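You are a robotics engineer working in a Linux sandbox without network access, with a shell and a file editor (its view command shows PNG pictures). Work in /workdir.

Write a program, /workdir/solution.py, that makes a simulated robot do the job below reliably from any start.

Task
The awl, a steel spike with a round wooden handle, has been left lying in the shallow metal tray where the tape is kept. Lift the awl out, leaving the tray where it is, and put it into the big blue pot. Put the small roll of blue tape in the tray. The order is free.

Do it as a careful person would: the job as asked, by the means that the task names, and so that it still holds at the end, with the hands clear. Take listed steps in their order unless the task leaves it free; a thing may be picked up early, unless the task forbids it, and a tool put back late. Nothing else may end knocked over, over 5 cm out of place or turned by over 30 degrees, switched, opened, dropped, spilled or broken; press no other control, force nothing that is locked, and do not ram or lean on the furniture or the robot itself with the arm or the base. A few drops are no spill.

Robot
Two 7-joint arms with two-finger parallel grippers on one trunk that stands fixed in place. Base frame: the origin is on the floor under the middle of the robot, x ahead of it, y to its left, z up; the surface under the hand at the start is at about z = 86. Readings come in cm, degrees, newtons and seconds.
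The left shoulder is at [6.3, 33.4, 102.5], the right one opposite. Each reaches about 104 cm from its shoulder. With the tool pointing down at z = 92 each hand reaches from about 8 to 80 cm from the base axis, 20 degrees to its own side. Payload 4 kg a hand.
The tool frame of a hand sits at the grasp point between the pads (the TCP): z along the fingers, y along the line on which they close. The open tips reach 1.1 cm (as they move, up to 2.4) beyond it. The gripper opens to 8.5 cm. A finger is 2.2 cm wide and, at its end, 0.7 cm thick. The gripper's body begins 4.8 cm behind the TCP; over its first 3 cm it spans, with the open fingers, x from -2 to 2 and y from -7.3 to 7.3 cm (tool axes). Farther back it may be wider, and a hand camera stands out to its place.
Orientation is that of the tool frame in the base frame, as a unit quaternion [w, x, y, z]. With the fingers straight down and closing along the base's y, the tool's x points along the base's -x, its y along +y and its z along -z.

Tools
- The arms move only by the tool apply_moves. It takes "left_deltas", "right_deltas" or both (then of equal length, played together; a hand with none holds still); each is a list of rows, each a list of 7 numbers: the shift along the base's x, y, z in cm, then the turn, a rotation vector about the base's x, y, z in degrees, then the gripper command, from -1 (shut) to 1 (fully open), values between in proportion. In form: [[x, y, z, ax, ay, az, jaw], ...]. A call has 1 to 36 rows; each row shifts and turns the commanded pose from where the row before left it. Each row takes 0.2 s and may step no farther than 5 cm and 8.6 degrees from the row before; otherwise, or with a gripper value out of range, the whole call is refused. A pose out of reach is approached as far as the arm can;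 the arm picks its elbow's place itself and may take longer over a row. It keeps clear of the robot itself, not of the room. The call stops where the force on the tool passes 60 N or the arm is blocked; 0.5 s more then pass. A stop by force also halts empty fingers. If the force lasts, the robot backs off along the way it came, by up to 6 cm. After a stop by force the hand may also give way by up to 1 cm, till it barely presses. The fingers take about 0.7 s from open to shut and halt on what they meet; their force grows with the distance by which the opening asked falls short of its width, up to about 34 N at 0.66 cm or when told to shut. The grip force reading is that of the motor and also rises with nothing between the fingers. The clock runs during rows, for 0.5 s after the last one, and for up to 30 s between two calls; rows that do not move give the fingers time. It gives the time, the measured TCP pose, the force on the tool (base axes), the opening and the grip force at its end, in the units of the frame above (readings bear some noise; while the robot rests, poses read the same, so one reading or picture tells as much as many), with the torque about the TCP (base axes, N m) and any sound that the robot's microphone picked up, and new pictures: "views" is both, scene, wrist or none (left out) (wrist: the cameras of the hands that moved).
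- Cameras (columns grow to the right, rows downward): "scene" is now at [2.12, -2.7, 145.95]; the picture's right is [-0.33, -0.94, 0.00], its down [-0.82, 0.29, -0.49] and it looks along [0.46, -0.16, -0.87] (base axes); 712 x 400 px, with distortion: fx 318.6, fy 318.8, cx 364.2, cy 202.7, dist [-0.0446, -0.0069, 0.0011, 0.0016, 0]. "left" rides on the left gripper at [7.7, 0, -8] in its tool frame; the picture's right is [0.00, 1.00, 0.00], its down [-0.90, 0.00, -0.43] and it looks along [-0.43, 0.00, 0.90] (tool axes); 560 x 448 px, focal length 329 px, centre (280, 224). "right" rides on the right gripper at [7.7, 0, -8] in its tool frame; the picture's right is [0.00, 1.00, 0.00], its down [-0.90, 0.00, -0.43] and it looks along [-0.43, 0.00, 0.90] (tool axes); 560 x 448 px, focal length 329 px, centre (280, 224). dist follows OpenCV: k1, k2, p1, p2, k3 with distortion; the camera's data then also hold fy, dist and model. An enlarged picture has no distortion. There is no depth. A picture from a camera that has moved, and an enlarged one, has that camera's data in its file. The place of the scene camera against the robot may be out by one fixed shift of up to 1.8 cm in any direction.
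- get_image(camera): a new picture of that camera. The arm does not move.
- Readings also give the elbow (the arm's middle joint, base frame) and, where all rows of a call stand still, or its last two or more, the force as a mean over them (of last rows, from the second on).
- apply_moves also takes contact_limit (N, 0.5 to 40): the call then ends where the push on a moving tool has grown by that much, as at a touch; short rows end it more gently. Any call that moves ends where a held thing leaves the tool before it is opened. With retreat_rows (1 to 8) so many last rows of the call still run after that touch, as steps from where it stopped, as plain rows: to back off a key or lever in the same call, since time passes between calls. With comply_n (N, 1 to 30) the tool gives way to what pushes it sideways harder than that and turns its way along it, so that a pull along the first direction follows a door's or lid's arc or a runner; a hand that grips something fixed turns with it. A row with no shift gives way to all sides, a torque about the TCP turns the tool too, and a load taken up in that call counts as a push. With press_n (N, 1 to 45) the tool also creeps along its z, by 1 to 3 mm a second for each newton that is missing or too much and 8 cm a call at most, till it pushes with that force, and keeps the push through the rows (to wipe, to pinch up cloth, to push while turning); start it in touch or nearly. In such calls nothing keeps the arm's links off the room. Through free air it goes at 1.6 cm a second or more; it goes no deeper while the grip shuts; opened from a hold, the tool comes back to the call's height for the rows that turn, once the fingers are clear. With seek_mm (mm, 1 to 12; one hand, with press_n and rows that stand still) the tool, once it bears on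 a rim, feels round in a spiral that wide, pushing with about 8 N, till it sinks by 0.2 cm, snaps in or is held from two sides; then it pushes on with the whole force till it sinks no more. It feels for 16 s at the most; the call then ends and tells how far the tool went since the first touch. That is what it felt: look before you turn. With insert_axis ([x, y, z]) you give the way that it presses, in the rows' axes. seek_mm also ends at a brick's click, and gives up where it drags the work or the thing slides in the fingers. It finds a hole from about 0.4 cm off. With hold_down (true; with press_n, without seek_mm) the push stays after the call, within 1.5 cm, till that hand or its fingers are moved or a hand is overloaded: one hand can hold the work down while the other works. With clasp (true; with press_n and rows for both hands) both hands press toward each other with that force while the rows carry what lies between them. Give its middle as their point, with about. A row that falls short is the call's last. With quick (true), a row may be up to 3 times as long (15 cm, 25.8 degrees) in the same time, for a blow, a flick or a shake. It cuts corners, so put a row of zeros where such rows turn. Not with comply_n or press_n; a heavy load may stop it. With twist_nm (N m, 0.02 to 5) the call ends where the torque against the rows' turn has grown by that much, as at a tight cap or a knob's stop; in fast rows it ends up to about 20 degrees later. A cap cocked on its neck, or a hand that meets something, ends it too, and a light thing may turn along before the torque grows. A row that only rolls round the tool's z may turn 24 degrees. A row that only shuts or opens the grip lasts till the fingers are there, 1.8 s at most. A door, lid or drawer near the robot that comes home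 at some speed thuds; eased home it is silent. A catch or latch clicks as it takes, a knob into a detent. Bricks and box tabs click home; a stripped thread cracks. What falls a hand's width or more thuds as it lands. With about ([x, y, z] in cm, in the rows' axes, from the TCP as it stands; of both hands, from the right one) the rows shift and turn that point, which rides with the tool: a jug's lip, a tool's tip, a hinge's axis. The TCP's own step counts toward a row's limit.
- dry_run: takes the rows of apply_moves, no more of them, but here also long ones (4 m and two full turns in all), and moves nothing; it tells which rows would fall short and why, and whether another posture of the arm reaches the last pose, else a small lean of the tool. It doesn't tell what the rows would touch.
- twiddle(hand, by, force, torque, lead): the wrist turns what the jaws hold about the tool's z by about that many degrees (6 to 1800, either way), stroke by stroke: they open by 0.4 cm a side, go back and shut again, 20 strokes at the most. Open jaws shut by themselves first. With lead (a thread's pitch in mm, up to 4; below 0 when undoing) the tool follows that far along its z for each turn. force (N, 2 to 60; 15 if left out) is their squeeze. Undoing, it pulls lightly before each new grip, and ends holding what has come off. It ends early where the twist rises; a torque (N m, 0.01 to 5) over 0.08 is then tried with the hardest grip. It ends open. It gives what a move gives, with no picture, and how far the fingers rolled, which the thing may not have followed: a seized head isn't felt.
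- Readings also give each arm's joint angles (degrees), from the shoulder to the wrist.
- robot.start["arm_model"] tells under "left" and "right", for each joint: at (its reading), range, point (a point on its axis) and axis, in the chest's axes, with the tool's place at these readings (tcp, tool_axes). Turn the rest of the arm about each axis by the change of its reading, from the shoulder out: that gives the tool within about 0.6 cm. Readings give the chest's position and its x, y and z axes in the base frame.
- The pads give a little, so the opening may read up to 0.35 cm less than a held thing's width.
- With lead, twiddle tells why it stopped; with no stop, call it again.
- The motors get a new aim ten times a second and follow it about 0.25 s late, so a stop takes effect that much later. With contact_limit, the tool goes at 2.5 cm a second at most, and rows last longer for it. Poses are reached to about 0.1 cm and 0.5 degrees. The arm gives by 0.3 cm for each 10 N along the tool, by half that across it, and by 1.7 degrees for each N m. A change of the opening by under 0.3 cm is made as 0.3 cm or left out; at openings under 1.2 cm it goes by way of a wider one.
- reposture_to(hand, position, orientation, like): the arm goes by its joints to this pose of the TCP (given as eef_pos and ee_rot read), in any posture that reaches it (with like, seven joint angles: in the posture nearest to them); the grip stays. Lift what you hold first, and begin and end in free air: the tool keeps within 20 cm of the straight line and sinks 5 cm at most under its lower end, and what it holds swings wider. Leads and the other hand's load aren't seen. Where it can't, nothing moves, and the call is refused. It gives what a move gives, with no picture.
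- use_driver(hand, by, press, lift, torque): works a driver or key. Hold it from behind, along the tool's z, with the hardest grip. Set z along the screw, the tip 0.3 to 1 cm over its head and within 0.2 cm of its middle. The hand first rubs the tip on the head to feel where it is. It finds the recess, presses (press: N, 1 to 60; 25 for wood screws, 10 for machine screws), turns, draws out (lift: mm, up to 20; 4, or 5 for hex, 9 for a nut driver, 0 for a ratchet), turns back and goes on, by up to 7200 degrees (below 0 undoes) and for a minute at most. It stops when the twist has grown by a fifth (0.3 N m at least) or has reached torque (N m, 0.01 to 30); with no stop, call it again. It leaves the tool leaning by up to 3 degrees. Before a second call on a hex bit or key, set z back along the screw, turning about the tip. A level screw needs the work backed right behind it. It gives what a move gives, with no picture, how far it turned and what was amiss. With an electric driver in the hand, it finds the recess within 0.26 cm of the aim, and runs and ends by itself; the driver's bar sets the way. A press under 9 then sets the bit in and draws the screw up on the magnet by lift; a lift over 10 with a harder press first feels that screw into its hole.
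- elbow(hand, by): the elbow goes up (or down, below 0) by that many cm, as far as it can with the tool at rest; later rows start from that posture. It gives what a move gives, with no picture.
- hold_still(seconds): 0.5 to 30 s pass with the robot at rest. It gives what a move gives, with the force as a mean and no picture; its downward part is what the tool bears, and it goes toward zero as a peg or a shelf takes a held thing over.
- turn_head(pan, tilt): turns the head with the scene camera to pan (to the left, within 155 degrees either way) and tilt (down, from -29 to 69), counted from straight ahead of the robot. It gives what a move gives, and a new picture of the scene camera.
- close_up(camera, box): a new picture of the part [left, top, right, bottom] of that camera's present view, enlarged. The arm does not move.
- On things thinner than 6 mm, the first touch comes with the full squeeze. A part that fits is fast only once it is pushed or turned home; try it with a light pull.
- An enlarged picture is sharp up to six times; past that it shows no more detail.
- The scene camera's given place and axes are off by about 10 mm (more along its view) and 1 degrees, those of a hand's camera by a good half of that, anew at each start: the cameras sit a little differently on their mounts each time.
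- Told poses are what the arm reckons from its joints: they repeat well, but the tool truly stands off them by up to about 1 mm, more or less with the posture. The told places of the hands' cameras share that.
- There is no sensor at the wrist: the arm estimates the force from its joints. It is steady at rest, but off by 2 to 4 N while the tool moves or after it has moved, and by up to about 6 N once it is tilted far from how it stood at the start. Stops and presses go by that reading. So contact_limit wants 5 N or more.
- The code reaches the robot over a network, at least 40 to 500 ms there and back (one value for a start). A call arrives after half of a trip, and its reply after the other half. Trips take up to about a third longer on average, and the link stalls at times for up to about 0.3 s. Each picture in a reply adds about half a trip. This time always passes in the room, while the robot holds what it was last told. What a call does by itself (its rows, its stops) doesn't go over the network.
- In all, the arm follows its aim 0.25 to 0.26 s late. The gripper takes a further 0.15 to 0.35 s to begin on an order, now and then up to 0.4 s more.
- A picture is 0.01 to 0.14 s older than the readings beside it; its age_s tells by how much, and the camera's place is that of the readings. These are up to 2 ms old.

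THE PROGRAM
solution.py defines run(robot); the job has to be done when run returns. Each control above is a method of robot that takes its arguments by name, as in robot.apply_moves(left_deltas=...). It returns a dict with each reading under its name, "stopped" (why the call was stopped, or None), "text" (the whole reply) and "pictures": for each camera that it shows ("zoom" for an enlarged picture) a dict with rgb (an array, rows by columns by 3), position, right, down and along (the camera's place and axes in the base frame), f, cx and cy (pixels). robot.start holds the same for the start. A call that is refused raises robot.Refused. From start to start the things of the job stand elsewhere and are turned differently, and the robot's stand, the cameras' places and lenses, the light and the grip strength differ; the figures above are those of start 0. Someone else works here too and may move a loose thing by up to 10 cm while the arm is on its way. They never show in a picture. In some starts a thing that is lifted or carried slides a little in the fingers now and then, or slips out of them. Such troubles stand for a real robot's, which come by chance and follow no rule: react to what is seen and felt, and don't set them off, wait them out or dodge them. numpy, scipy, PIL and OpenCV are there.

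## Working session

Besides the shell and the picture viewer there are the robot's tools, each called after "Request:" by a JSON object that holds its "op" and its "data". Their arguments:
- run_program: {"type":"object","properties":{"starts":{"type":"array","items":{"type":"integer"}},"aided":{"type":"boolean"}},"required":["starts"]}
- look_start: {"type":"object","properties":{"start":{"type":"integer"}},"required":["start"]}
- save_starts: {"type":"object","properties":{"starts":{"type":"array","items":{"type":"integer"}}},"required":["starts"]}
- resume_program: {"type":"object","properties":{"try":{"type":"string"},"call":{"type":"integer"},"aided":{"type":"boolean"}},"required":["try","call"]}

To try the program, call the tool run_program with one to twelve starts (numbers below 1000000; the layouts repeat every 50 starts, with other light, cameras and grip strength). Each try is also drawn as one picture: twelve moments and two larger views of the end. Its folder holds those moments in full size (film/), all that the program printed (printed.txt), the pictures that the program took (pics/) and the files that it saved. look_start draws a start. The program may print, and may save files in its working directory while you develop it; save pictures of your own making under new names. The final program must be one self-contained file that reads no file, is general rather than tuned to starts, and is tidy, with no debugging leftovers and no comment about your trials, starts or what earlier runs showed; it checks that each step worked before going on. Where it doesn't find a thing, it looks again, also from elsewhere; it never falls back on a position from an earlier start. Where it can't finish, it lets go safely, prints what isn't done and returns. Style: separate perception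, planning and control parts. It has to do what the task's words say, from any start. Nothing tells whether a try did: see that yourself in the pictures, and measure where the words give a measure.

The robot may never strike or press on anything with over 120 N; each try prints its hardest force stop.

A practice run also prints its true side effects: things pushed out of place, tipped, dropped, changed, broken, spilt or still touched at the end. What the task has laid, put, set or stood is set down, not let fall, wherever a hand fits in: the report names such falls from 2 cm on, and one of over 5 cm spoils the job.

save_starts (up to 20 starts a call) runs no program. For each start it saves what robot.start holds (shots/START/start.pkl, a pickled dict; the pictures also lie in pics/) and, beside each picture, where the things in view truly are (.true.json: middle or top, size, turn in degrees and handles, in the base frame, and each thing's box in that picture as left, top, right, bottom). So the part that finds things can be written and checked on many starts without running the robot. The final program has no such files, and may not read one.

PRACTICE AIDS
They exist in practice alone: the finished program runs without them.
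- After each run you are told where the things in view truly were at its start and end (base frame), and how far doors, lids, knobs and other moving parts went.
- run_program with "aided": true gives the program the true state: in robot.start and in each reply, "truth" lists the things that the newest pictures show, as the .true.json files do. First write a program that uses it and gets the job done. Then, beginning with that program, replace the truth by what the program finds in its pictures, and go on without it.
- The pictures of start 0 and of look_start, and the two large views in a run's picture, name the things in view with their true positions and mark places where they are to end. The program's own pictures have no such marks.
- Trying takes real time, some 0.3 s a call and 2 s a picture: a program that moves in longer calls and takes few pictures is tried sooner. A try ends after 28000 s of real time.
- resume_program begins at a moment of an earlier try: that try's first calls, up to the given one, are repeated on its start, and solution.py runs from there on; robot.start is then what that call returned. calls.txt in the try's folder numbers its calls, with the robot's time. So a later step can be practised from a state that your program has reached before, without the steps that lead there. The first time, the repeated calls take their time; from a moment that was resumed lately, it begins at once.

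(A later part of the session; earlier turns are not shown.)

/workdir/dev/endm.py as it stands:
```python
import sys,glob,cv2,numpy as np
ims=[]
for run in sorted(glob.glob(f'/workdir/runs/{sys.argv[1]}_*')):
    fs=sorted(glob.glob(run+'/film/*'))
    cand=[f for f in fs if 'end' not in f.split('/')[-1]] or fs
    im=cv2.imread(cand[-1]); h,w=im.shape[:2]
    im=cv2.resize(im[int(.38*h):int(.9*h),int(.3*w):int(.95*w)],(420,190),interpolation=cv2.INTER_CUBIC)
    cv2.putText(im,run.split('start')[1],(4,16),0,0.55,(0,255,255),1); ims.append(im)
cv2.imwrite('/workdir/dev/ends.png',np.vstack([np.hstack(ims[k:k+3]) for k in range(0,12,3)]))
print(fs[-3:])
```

View /workdir/dev/ends.png

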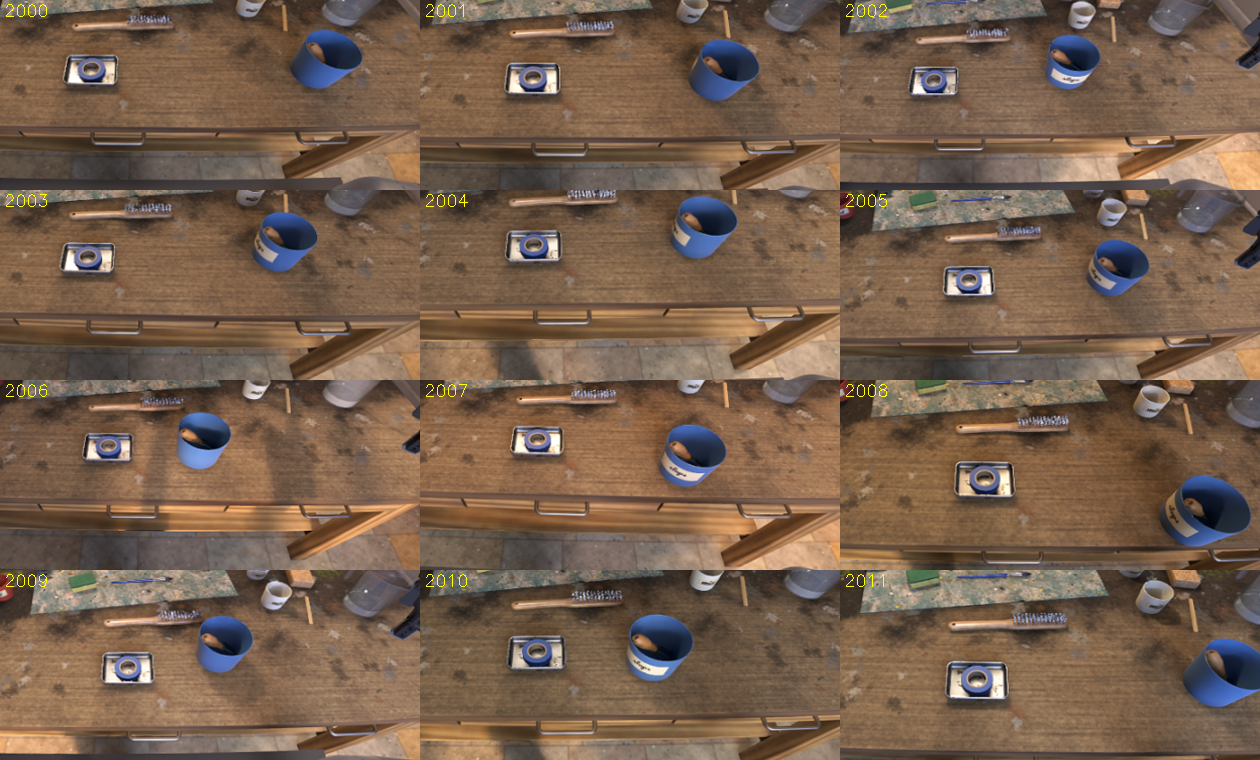

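Request:
{"op": "run_program", "data": {"starts": [2012,2013,2014,2015,2016,2017,2018,2019,2020,2021,2022,2023]}}

```text
start 2012: the program ran to its end; ended at 98 s after 78 calls; force stops 0; side effects: none; picture: runs/032_start2012/film.png
truly, at the start (base frame, cm): awl middle [39.6, 2.0, 88.1], turned -91.0 degrees; slop pot middle [48.2, -27.0, 91.0], turned -128.0 degrees; insulating tape middle [28.4, 19.0, 86.9], turned -160.0 degrees; scrap tray top [39.0, 5.0, 86.4], turned -90.0 degrees; scrap tray middle [39.0, 5.0, 87.1], turned -90.0 degrees; wire brush middle [54.6, -2.0, 87.8], turned -87.0 degrees; mixing cup middle [62.0, -36.0, 89.0], turned -90.0 degrees; stirring stick middle [59.0, -46.0, 86.1], turned -15.0 degrees; middle bench drawer middle [45.1, -1.0, 73.9], slid to 0.0 (shut 0.0, open 33.0); sponge middle [70.0, 19.0, 87.6]
truly, at the end (base frame, cm): awl middle [48.2, -27.0, 91.2], turned -91.0 degrees; slop pot middle [48.2, -27.1, 91.0], turned -127.0 degrees; insulating tape middle [38.9, 5.0, 87.3], turned -145.0 degrees; scrap tray top [39.0, 5.0, 86.4], turned -90.0 degrees; foam offcut middle [51.0, 61.0, 86.5], turned -90.0 degrees; foam offcut middle [55.0, 56.9, 86.5], turned -90.0 degrees; stirring stick middle [59.0, -46.0, 86.1], turned -15.0 degrees; mixing cup middle [62.0, -36.0, 89.0], turned -90.0 degrees; water jug middle [62.0, -62.0, 93.2], turned 10.0 degrees; foam offcut middle [55.0, 65.0, 86.5], turned -90.0 degrees; left bench drawer middle [45.1, 47.7, 73.9], slid to 0.0 (shut 0.0, open 33.0); right bench drawer middle [45.1, -49.7, 73.9], slid to 0.0 (shut 0.0, open 33.0); sand pot middle [66.5, 42.5, 89.0], turned -90.0 degrees
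truly, parts that move: middle bench drawer slides from 0 (shut) to 330 (open) mm: 0 at the start, 0 to 0 on the way, 0 at the end; left bench drawer slides from 0 (shut) to 330 (open) mm: 0 at the start, 0 to 0 on the way, 0 at the end; right bench drawer slides from 0 (shut) to 330 (open) mm: 0 at the start, 0 to 0 on the way, 0 at the end
Done: the awl is in the pot and the tape lies in the tray.

start 2013: the program ran to its end; ended at 107 s after 78 calls; force stops 0; side effects: none; picture: runs/032_start2013/film.png
truly, at the start (base frame, cm): awl middle [39.6, 2.0, 88.1], turned -91.0 degrees; slop pot middle [34.0, -36.0, 91.0], turned -71.0 degrees; insulating tape middle [37.9, 21.1, 86.9], turned 150.0 degrees; scrap tray top [39.0, 5.0, 86.4], turned -90.0 degrees; scrap tray middle [39.0, 5.0, 87.1], turned -90.0 degrees; wire brush middle [54.6, -2.0, 87.8], turned -87.0 degrees; mixing cup middle [62.0, -36.0, 89.0], turned -90.0 degrees; middle bench drawer middle [45.1, -1.0, 73.9], slid to 0.0 (shut 0.0, open 33.0); sponge middle [70.0, 19.0, 87.6]
truly, at the end (base frame, cm): awl middle [34.0, -35.9, 91.1], turned -96.0 degrees; slop pot middle [34.0, -36.1, 91.0], turned -70.0 degrees; insulating tape middle [39.0, 5.0, 87.3], turned -173.0 degrees; scrap tray top [39.0, 5.0, 86.4], turned -90.0 degrees; foam offcut middle [51.0, 61.0, 86.5], turned -90.0 degrees; foam offcut middle [55.0, 56.9, 86.5], turned -90.0 degrees; stirring stick middle [59.0, -46.0, 86.1], turned -15.0 degrees; mixing cup middle [62.0, -36.0, 89.0], turned -90.0 degrees; water jug middle [62.0, -62.0, 93.2], turned 10.0 degrees; foam offcut middle [55.0, 65.0, 86.5], turned -90.0 degrees; left bench drawer middle [45.1, 47.7, 73.9], slid to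 0.0 (shut 0.0, open 33.0); right bench drawer middle [45.1, -49.7, 73.9], slid to 0.0 (shut 0.0, open 33.0); sand pot middle [66.5, 42.5, 89.0], turned -90.0 degrees
truly, parts that move: middle bench drawer slides from 0 (shut) to 330 (open) mm: 0 at the start, 0 to 0 on the way, 0 at the end; left bench drawer slides from 0 (shut) to 330 (open) mm: 0 at the start, 0 to 0 on the way, 0 at the end; right bench drawer slides from 0 (shut) to 330 (open) mm: 0 at the start, 0 to 0 on the way, 0 at the end
Done: the awl is in the pot and the tape lies in the tray.

start 2014: the program ran to its end; ended at 121 s after 78 calls; force stops 0; side effects: none; picture: runs/032_start2014/film.png
truly, at the start (base frame, cm): awl middle [44.6, 2.0, 88.1], turned -91.0 degrees; slop pot middle [53.7, -35.2, 91.0], turned -76.0 degrees; insulating tape middle [36.7, 19.3, 86.9], turned 125.0 degrees; scrap tray top [44.0, 5.0, 86.4], turned -90.0 degrees; scrap tray middle [44.0, 5.0, 87.1], turned -90.0 degrees; wire brush middle [59.6, -2.0, 87.8], turned -87.0 degrees; mixing cup middle [67.0, -36.0, 89.0], turned -90.0 degrees; middle bench drawer middle [50.1, -1.0, 73.9], slid to 0.0 (shut 0.0, open 33.0)
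truly, at the end (base frame, cm): awl middle [53.6, -35.2, 91.2], turned -88.0 degrees; slop pot middle [53.7, -35.3, 91.0], turned -76.0 degrees; insulating tape middle [44.0, 5.0, 87.3], turned 125.0 degrees; scrap tray top [44.0, 5.0, 86.4], turned -90.0 degrees; foam offcut middle [56.0, 61.0, 86.5], turned -90.0 degrees; foam offcut middle [60.0, 56.9, 86.5], turned -90.0 degrees
truly, parts that move: middle bench drawer slides from 0 (shut) to 330 (open) mm: 0 at the start, 0 to 0 on the way, 0 at the end; left bench drawer slides from 0 (shut) to 330 (open) mm: 0 at the start, 0 to 0 on the way, 0 at the end; right bench drawer slides from 0 (shut) to 330 (open) mm: 0 at the start, 0 to 0 on the way, 0 at the end
Done: the awl is in the pot and the tape lies in the tray.

start 2015: the program ran to its end; ended at 112 s after 78 calls; force stops 0; side effects: none; picture: runs/032_start2015/film.png
truly, at the start (base frame, cm): awl middle [39.6, 7.0, 88.1], turned -91.0 degrees; slop pot middle [30.5, -35.0, 91.0], turned -172.0 degrees; insulating tape middle [50.5, 22.1, 86.9], turned -106.0 degrees; scrap tray top [39.0, 10.0, 86.4], turned -90.0 degrees; scrap tray middle [39.0, 10.0, 87.1], turned -90.0 degrees; wire brush middle [54.6, 3.0, 87.8], turned -87.0 degrees; mixing cup middle [62.0, -31.0, 89.0], turned -90.0 degrees; stirring stick middle [59.0, -41.0, 86.1], turned -15.0 degrees; middle bench drawer middle [45.1, 4.0, 73.9], slid to 0.0 (shut 0.0, open 33.0); wash pot middle [75.0, -30.0, 88.3], turned -90.0 degrees
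truly, at the end (base frame, cm): awl middle [30.5, -35.1, 91.1], turned -95.0 degrees; slop pot middle [30.5, -35.2, 91.0], turned -172.0 degrees; insulating tape middle [39.0, 10.0, 87.3], turned -121.0 degrees; scrap tray top [39.0, 10.0, 86.4], turned -90.0 degrees; water jug middle [62.0, -57.0, 93.2], turned 10.0 degrees; stirring stick middle [59.0, -41.0, 86.1], turned -15.0 degrees; foam offcut middle [51.0, 66.0, 86.5], turned -90.0 degrees; foam offcut middle [55.0, 61.9, 86.5], turned -90.0 degrees; right bench drawer middle [45.1, -44.7, 73.9], slid to 0.0 (shut 0.0, open 33.0); mixing cup middle [62.0, -31.0, 89.0], turned -90.0 degrees; left bench drawer middle [45.1, 52.7, 73.9], slid to 0.0 (shut 0.0, open 33.0); scrap tray middle [39.0, 10.0, 87.1], turned -90.0 degrees; sand pot middle [66.5, 47.5, 89.0], turned -90.0 degrees
truly, parts that move: middle bench drawer slides from 0 (shut) to 330 (open) mm: 0 at the start, 0 to 0 on the way, 0 at the end; left bench drawer slides from 0 (shut) to 330 (open) mm: 0 at the start, 0 to 0 on the way, 0 at the end; right bench drawer slides from 0 (shut) to 330 (open) mm: 0 at the start, 0 to 0 on the way, 0 at the end
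Done: the awl is in the pot and the tape lies in the tray.

start 2016: the program ran to its end; ended at 111 s after 78 calls; force stops 0; side effects: none; picture: runs/032_start2016/film.png
truly, at the start (base frame, cm): awl middle [44.6, 2.0, 88.1], turned -91.0 degrees; slop pot middle [51.8, -35.0, 91.0], turned 129.0 degrees; insulating tape middle [58.3, 34.1, 86.9], turned -94.0 degrees; scrap tray top [44.0, 5.0, 86.4], turned -90.0 degrees; scrap tray middle [44.0, 5.0, 87.1], turned -90.0 degrees; wire brush middle [59.6, -2.0, 87.8], turned -87.0 degrees; middle bench drawer middle [50.1, -1.0, 73.9], slid to 0.0 (shut 0.0, open 33.0)
truly, at the end (base frame, cm): awl middle [51.7, -34.9, 91.2], turned -91.0 degrees; slop pot middle [51.8, -35.0, 91.0], turned 129.0 degrees; insulating tape middle [44.0, 5.1, 87.3], turned -109.0 degrees; scrap tray top [44.0, 5.0, 86.4], turned -90.0 degrees; foam offcut middle [56.0, 61.0, 86.5], turned -90.0 degrees; foam offcut middle [60.0, 56.9, 86.5], turned -90.0 degrees; stirring stick middle [64.0, -46.0, 86.1], turned -15.0 degrees
truly, parts that move: middle bench drawer slides from 0 (shut) to 330 (open) mm: 0 at the start, 0 to 0 on the way, 0 at the end; left bench drawer slides from 0 (shut) to 330 (open) mm: 0 at the start, 0 to 0 on the way, 0 at the end; right bench drawer slides from 0 (shut) to 330 (open) mm: 0 at the start, 0 to 0 on the way, 0 at the end
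Done: the awl is in the pot and the tape lies in the tray.

start 2017: the program ran to its end; ended at 142 s after 87 calls; force stops 0; side effects: none; picture: runs/032_start2017/film.png
truly, at the start (base frame, cm): awl middle [34.6, 2.0, 88.1], turned -91.0 degrees; slop pot middle [32.8, -35.5, 91.0], turned -89.0 degrees; insulating tape middle [26.4, 36.0, 86.9], turned 64.0 degrees; scrap tray top [34.0, 5.0, 86.4], turned -90.0 degrees; scrap tray middle [34.0, 5.0, 87.1], turned -90.0 degrees; wire brush middle [49.6, -2.0, 87.8], turned -87.0 degrees; mixing cup middle [57.0, -36.0, 89.0], turned -90.0 degrees; stirring stick middle [54.0, -46.0, 86.1], turned -15.0 degrees; sponge middle [65.0, 19.0, 87.6]; blue mop brush middle [66.4, 1.0, 86.8], turned -86.0 degrees; middle bench drawer middle [40.1, -1.0, 73.9], slid to 0.0 (shut 0.0, open 33.0); wash pot middle [70.0, -35.0, 88.3], turned -90.0 degrees
truly, at the end (base frame, cm): awl middle [32.8, -35.5, 91.1], turned -89.0 degrees; slop pot middle [32.8, -35.6, 91.0], turned -89.0 degrees; insulating tape middle [33.9, 5.0, 87.3], turned 91.0 degrees; scrap tray top [34.0, 5.0, 86.4], turned -90.0 degrees; foam offcut middle [46.0, 61.0, 86.5], turned -90.0 degrees; foam offcut middle [50.0, 56.9, 86.5], turned -90.0 degrees; stirring stick middle [54.0, -46.0, 86.1], turned -15.0 degrees; mixing cup middle [57.0, -36.0, 89.0], turned -90.0 degrees; water jug middle [57.0, -62.0, 93.2], turned 10.0 degrees; foam offcut middle [50.0, 65.0, 86.5], turned -90.0 degrees; sand pot middle [61.5, 42.5, 89.0], turned -90.0 degrees; left bench drawer middle [40.1, 47.7, 73.9], slid to 0.0 (shut 0.0, open 33.0); right bench drawer middle [40.1, -49.7, 73.9], slid to 0.0 (shut 0.0, open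 33.0)
truly, parts that move: middle bench drawer slides from 0 (shut) to 330 (open) mm: 0 at the start, 0 to 0 on the way, 0 at the end; left bench drawer slides from 0 (shut) to 330 (open) mm: 0 at the start, 0 to 0 on the way, 0 at the end; right bench drawer slides from 0 (shut) to 330 (open) mm: 0 at the start, 0 to 0 on the way, 0 at the end
Done: the awl is in the pot and the tape lies in the tray.

start 2018: the program ran to its end; ended at 108 s after 89 calls; force stops 0; side effects: none; picture: runs/032_start2018/film.png
truly, at the start (base frame, cm): awl middle [34.6, 7.0, 88.1], turned -91.0 degrees; slop pot middle [36.0, -9.3, 91.0], turned -90.0 degrees; insulating tape middle [26.4, 40.2, 86.9], turned 55.0 degrees; scrap tray top [34.0, 10.0, 86.4], turned -90.0 degrees; scrap tray middle [34.0, 10.0, 87.1], turned -90.0 degrees; wire brush middle [49.6, 3.0, 87.8], turned -87.0 degrees; sponge middle [65.0, 24.0, 87.6]; sand pot middle [61.5, 47.5, 89.0], turned -90.0 degrees; blue mop brush middle [66.4, 6.0, 86.8], turned -86.0 degrees; middle bench drawer middle [40.1, 4.0, 73.9], slid to 0.0 (shut 0.0, open 33.0); mixing cup middle [57.0, -31.0, 89.0], turned -90.0 degrees
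truly, at the end (base frame, cm): awl middle [35.9, -9.2, 91.2], turned -76.0 degrees; slop pot middle [36.0, -9.4, 91.0], turned -90.0 degrees; insulating tape middle [34.0, 10.0, 87.3], turned 75.0 degrees; scrap tray top [34.0, 10.0, 86.4], turned -90.0 degrees; water jug middle [57.0, -57.0, 93.2], turned 10.0 degrees; stirring stick middle [54.0, -41.0, 86.1], turned -15.0 degrees; foam offcut middle [50.0, 61.9, 86.5], turned -90.0 degrees; foam offcut middle [46.0, 66.0, 86.5], turned -90.0 degrees; mixing cup middle [57.0, -31.0, 89.0], turned -90.0 degrees; sand pot middle [61.5, 47.5, 89.0], turned -90.0 degrees; right bench drawer middle [40.1, -44.7, 73.9], slid to 0.0 (shut 0.0, open 33.0); left bench drawer middle [40.1, 52.7, 73.9], slid to 0.0 (shut 0.0, open 33.0); foam offcut middle [50.0, 70.0, 86.5], turned -90.0 degrees; scrap tray middle [34.0, 10.0, 87.1], turned -90.0 degrees
truly, parts that move: middle bench drawer slides from 0 (shut) to 330 (open) mm: 0 at the start, 0 to 0 on the way, 0 at the end; left bench drawer slides from 0 (shut) to 330 (open) mm: 0 at the start, 0 to 0 on the way, 0 at the end; right bench drawer slides from 0 (shut) to 330 (open) mm: 0 at the start, 0 to 0 on the way, 0 at the end
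Done: the awl is in the pot and the tape lies in the tray.

start 2019: the program ran to its end; ended at 179 s after 146 calls; force stops 0; side effects: none; picture: runs/032_start2019/film.png
truly, at the start (base frame, cm): awl middle [39.6, 2.0, 88.1], turned -91.0 degrees; slop pot middle [32.6, -17.2, 91.0], turned -55.0 degrees; insulating tape middle [33.3, 22.1, 86.9], turned 87.0 degrees; scrap tray top [39.0, 5.0, 86.4], turned -90.0 degrees; scrap tray middle [39.0, 5.0, 87.1], turned -90.0 degrees; wire brush middle [54.6, -2.0, 87.8], turned -87.0 degrees; mixing cup middle [62.0, -36.0, 89.0], turned -90.0 degrees; blue mop brush middle [71.4, 1.0, 86.8], turned -86.0 degrees; stirring stick middle [59.0, -46.0, 86.1], turned -15.0 degrees; middle bench drawer middle [45.1, -1.0, 73.9], slid to 0.0 (shut 0.0, open 33.0); sponge middle [70.0, 19.0, 87.6]
truly, at the end (base frame, cm): awl middle [32.6, -17.1, 91.1], turned -81.0 degrees; slop pot middle [32.6, -17.3, 91.0], turned -55.0 degrees; insulating tape middle [39.1, 4.9, 87.3], turned 85.0 degrees; scrap tray top [39.1, 5.0, 86.4], turned -90.0 degrees; foam offcut middle [51.0, 61.0, 86.5], turned -90.0 degrees; foam offcut middle [55.0, 56.9, 86.5], turned -90.0 degrees; stirring stick middle [59.0, -46.0, 86.1], turned -15.0 degrees; mixing cup middle [62.0, -36.0, 89.0], turned -90.0 degrees; water jug middle [62.0, -62.0, 93.2], turned 10.0 degrees; foam offcut middle [55.0, 65.0, 86.5], turned -90.0 degrees; left bench drawer middle [45.1, 47.7, 73.9], slid to 0.0 (shut 0.0, open 33.0); right bench drawer middle [45.1, -49.7, 73.9], slid to 0.0 (shut 0.0, open 33.0); sand pot middle [66.5, 42.5, 89.0], turned -90.0 degrees
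truly, parts that move: middle bench drawer slides from 0 (shut) to 330 (open) mm: 0 at the start, 0 to 0 on the way, 0 at the end; left bench drawer slides from 0 (shut) to 330 (open) mm: 0 at the start, 0 to 0 on the way, 0 at the end; right bench drawer slides from 0 (shut) to 330 (open) mm: 0 at the start, 0 to 0 on the way, 0 at the end
Trying again: the awl slipped out of the fingers.
Trying again: the awl had to be laid down for a better grip.
Trying again: the tape slipped out of the fingers.
Done: the awl is in the pot and the tape lies in the tray.

start 2020: the program ran to its end; ended at 135 s after 78 calls; force stops 0; side effects: none; picture: runs/032_start2020/film.png
truly, at the start (base frame, cm): awl middle [34.6, 2.0, 88.1], turned -91.0 degrees; slop pot middle [34.2, -18.9, 91.0], turned -90.0 degrees; insulating tape middle [28.8, 24.6, 86.9], turned -147.0 degrees; scrap tray top [34.0, 5.0, 86.4], turned -90.0 degrees; wire brush middle [49.6, -2.0, 87.8], turned -87.0 degrees; mixing cup middle [57.0, -36.0, 89.0], turned -90.0 degrees; scrap tray middle [34.0, 5.0, 87.1], turned -90.0 degrees; stirring stick middle [54.0, -46.0, 86.1], turned -15.0 degrees; blue mop brush middle [66.4, 1.0, 86.8], turned -86.0 degrees; wash pot middle [70.0, -35.0, 88.3], turned -90.0 degrees; rinse tin middle [77.2, -16.5, 90.1], turned -90.0 degrees
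truly, at the end (base frame, cm): awl middle [34.2, -18.8, 91.2], turned -73.0 degrees; slop pot middle [34.2, -18.9, 91.0], turned -90.0 degrees; insulating tape middle [34.0, 5.1, 87.3], turned -56.0 degrees; scrap tray top [34.0, 5.0, 86.4], turned -90.0 degrees; foam offcut middle [46.0, 61.0, 86.5], turned -90.0 degrees; foam offcut middle [50.0, 56.9, 86.5], turned -90.0 degrees; stirring stick middle [54.0, -46.0, 86.1], turned -15.0 degrees; mixing cup middle [57.0, -36.0, 89.0], turned -90.0 degrees; water jug middle [57.0, -62.0, 93.2], turned 10.0 degrees; foam offcut middle [50.0, 65.0, 86.5], turned -90.0 degrees; sand pot middle [61.5, 42.5, 89.0], turned -90.0 degrees; left bench drawer middle [40.1, 47.7, 73.9], slid to 0.0 (shut 0.0, open 33.0); right bench drawer middle [40.1, -49.7, 73.9], slid to 0.0 (shut 0.0, open 33.0)
truly, parts that move: left bench drawer slides from 0 (shut) to 330 (open) mm: 0 at the start, 0 to 0 on the way, 0 at the end; middle bench drawer slides from 0 (shut) to 330 (open) mm: 0 at the start, 0 to 0 on the way, 0 at the end; right bench drawer slides from 0 (shut) to 330 (open) mm: 0 at the start, 0 to 0 on the way, 0 at the end
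Done: the awl is in the pot and the tape lies in the tray.

start 2021: the program ran to its end; ended at 151 s after 87 calls; force stops 0; side effects: none; picture: runs/032_start2021/film.png
truly, at the start (base frame, cm): awl middle [34.6, -3.0, 88.1], turned -91.0 degrees; slop pot middle [25.7, -30.9, 91.0], turned -147.0 degrees; insulating tape middle [30.0, 21.1, 86.9], turned -17.0 degrees; scrap tray top [34.0, 0.0, 86.4], turned -90.0 degrees; scrap tray middle [34.0, 0.0, 87.1], turned -90.0 degrees; wire brush middle [49.6, -7.0, 87.8], turned -87.0 degrees; sponge middle [65.0, 14.0, 87.6]; blue mop brush middle [66.4, -4.0, 86.8], turned -86.0 degrees; middle bench drawer middle [40.1, -6.0, 73.9], slid to 0.0 (shut 0.0, open 33.0); craft mat middle [78.8, 0.3, 86.1], turned -90.0 degrees; green paint brush middle [79.0, -3.1, 86.6], turned -126.0 degrees; sand pot middle [61.5, 37.5, 89.0], turned -90.0 degrees
truly, at the end (base frame, cm): awl middle [25.5, -30.9, 91.2], turned -75.0 degrees; slop pot middle [25.7, -31.0, 91.0], turned -147.0 degrees; insulating tape middle [33.8, 0.0, 87.3], turned 87.0 degrees; scrap tray top [34.0, 0.0, 86.4], turned -90.0 degrees; foam offcut middle [46.0, 56.0, 86.5], turned -90.0 degrees; foam offcut middle [50.0, 51.9, 86.5], turned -90.0 degrees; mixing cup middle [57.0, -41.0, 89.0], turned -90.0 degrees; stirring stick middle [54.0, -51.0, 86.1], turned -15.0 degrees; foam offcut middle [50.0, 60.0, 86.5], turned -90.0 degrees; water jug middle [57.0, -67.0, 93.2], turned 10.0 degrees; sand pot middle [61.5, 37.5, 89.0], turned -90.0 degrees; left bench drawer middle [40.1, 42.7, 73.9], slid to 0.0 (shut 0.0, open 33.0); right bench drawer middle [40.1, -54.7, 73.9], slid to 0.0 (shut 0.0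, open 33.0)
truly, parts that move: middle bench drawer slides from 0 (shut) to 330 (open) mm: 0 at the start, 0 to 0 on the way, 0 at the end; left bench drawer slides from 0 (shut) to 330 (open) mm: 0 at the start, 0 to 0 on the way, 0 at the end; right bench drawer slides from 0 (shut) to 330 (open) mm: 0 at the start, 0 to 0 on the way, 0 at the end
Done: the awl is in the pot and the tape lies in the tray.

start 2022: the program ran to its end; ended at 116 s after 93 calls; force stops 0; side effects: none; picture: runs/032_start2022/film.png
truly, at the start (base frame, cm): awl middle [44.6, -3.0, 88.1], turned -91.0 degrees; slop pot middle [48.8, -39.9, 91.0], turned -79.0 degrees; insulating tape middle [47.4, 18.2, 86.9], turned -121.0 degrees; scrap tray top [44.0, 0.0, 86.4], turned -90.0 degrees; scrap tray middle [44.0, 0.0, 87.1], turned -90.0 degrees; wire brush middle [59.6, -7.0, 87.8], turned -87.0 degrees; mixing cup middle [67.0, -41.0, 89.0], turned -90.0 degrees
truly, at the end (base frame, cm): awl middle [48.7, -39.8, 91.2], turned -87.0 degrees; slop pot middle [48.8, -39.9, 91.0], turned -80.0 degrees; insulating tape middle [43.9, 0.1, 87.3], turned -15.0 degrees; scrap tray top [44.0, 0.0, 86.4], turned -90.0 degrees; foam offcut middle [56.0, 56.0, 86.5], turned -90.0 degrees; foam offcut middle [60.0, 51.9, 86.5], turned -90.0 degrees; foam offcut middle [60.0, 60.0, 86.5], turned -90.0 degrees; stirring stick middle [64.0, -51.0, 86.1], turned -15.0 degrees
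truly, parts that move: left bench drawer slides from 0 (shut) to 330 (open) mm: 0 at the start, 0 to 0 on the way, 0 at the end; middle bench drawer slides from 0 (shut) to 330 (open) mm: 0 at the start, 0 to 0 on the way, 0 at the end; right bench drawer slides from 0 (shut) to 330 (open) mm: 0 at the start, 0 to 0 on the way, 0 at the end
Done: the awl is in the pot and the tape lies in the tray.

start 2023: the program ran to its end; ended at 136 s after 87 calls; force stops 0; side effects: none; picture: runs/032_start2023/film.png
truly, at the start (base frame, cm): awl middle [34.6, 7.0, 88.1], turned -91.0 degrees; slop pot middle [27.0, -30.9, 91.0], turned 22.0 degrees; insulating tape middle [44.3, 32.4, 86.9], turned 64.0 degrees; scrap tray top [34.0, 10.0, 86.4], turned -90.0 degrees; scrap tray middle [34.0, 10.0, 87.1], turned -90.0 degrees; wire brush middle [49.6, 3.0, 87.8], turned -87.0 degrees; mixing cup middle [57.0, -31.0, 89.0], turned -90.0 degrees; sponge middle [65.0, 24.0, 87.6]; blue mop brush middle [66.4, 6.0, 86.8], turned -86.0 degrees; middle bench drawer middle [40.1, 4.0, 73.9], slid to 0.0 (shut 0.0, open 33.0)
truly, at the end (base frame, cm): awl middle [27.1, -30.8, 91.2], turned -80.0 degrees; slop pot middle [27.0, -31.0, 91.0], turned 22.0 degrees; insulating tape middle [34.0, 10.0, 87.3], turned 78.0 degrees; scrap tray top [34.0, 10.0, 86.4], turned -90.0 degrees; water jug middle [57.0, -57.0, 93.2], turned 10.0 degrees; stirring stick middle [54.0, -41.0, 86.1], turned -15.0 degrees; foam offcut middle [50.0, 61.9, 86.5], turned -90.0 degrees; foam offcut middle [46.0, 66.0, 86.5], turned -90.0 degrees; mixing cup middle [57.0, -31.0, 89.0], turned -90.0 degrees; sand pot middle [61.5, 47.5, 89.0], turned -90.0 degrees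; right bench drawer middle [40.1, -44.7, 73.9], slid to 0.0 (shut 0.0, open 33.0); left bench drawer middle [40.1, 52.7, 73.9], slid to 0.0 (shut 0.0, open 33.0); foam offcut middle [50.0, 70.0, 86.5], turned -90.0 degrees; scrap tray middle [34.0, 10.0, 87.1], turned -90.0 degrees
truly, parts that move: middle bench drawer slides from 0 (shut) to 330 (open) mm: 0 at the start, 0 to 0 on the way, 0 at the end; left bench drawer slides from 0 (shut) to 330 (open) mm: 0 at the start, 0 to 0 on the way, 0 at the end; right bench drawer slides from 0 (shut) to 330 (open) mm: 0 at the start, 0 to 0 on the way, 0 at the end
Done: the awl is in the pot and the tape lies in the tray.
```

```bash
cd /workdir && cmp solution.py dev/solution_final.py && echo same && wc -l solution.py && python3 -m py_compile solution.py && echo compiles && python3 dev/endm.py 032 && ls -la dev/ends.png; grep -nE "open\(|np\.load|pickle|imwrite|truth|\.save\(" solution.py
```

```text
same
1446 solution.py
compiles
['/workdir/runs/032_start2023/film/09_110s.png', '/workdir/runs/032_start2023/film/10_117s.png', '/workdir/runs/032_start2023/film/11_136s.png']
-rw-r--r-- 1 agent agent 1429426 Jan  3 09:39 dev/ends.png
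```

View /workdir/dev/ends.png

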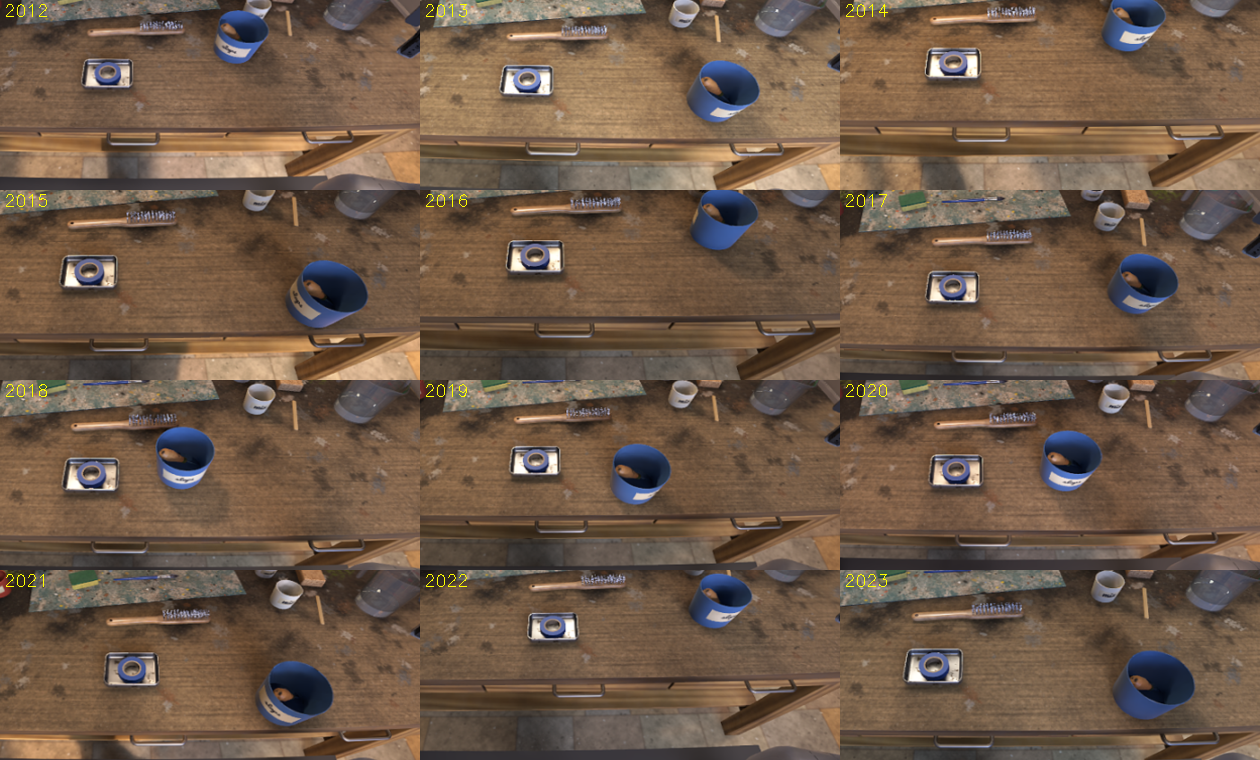

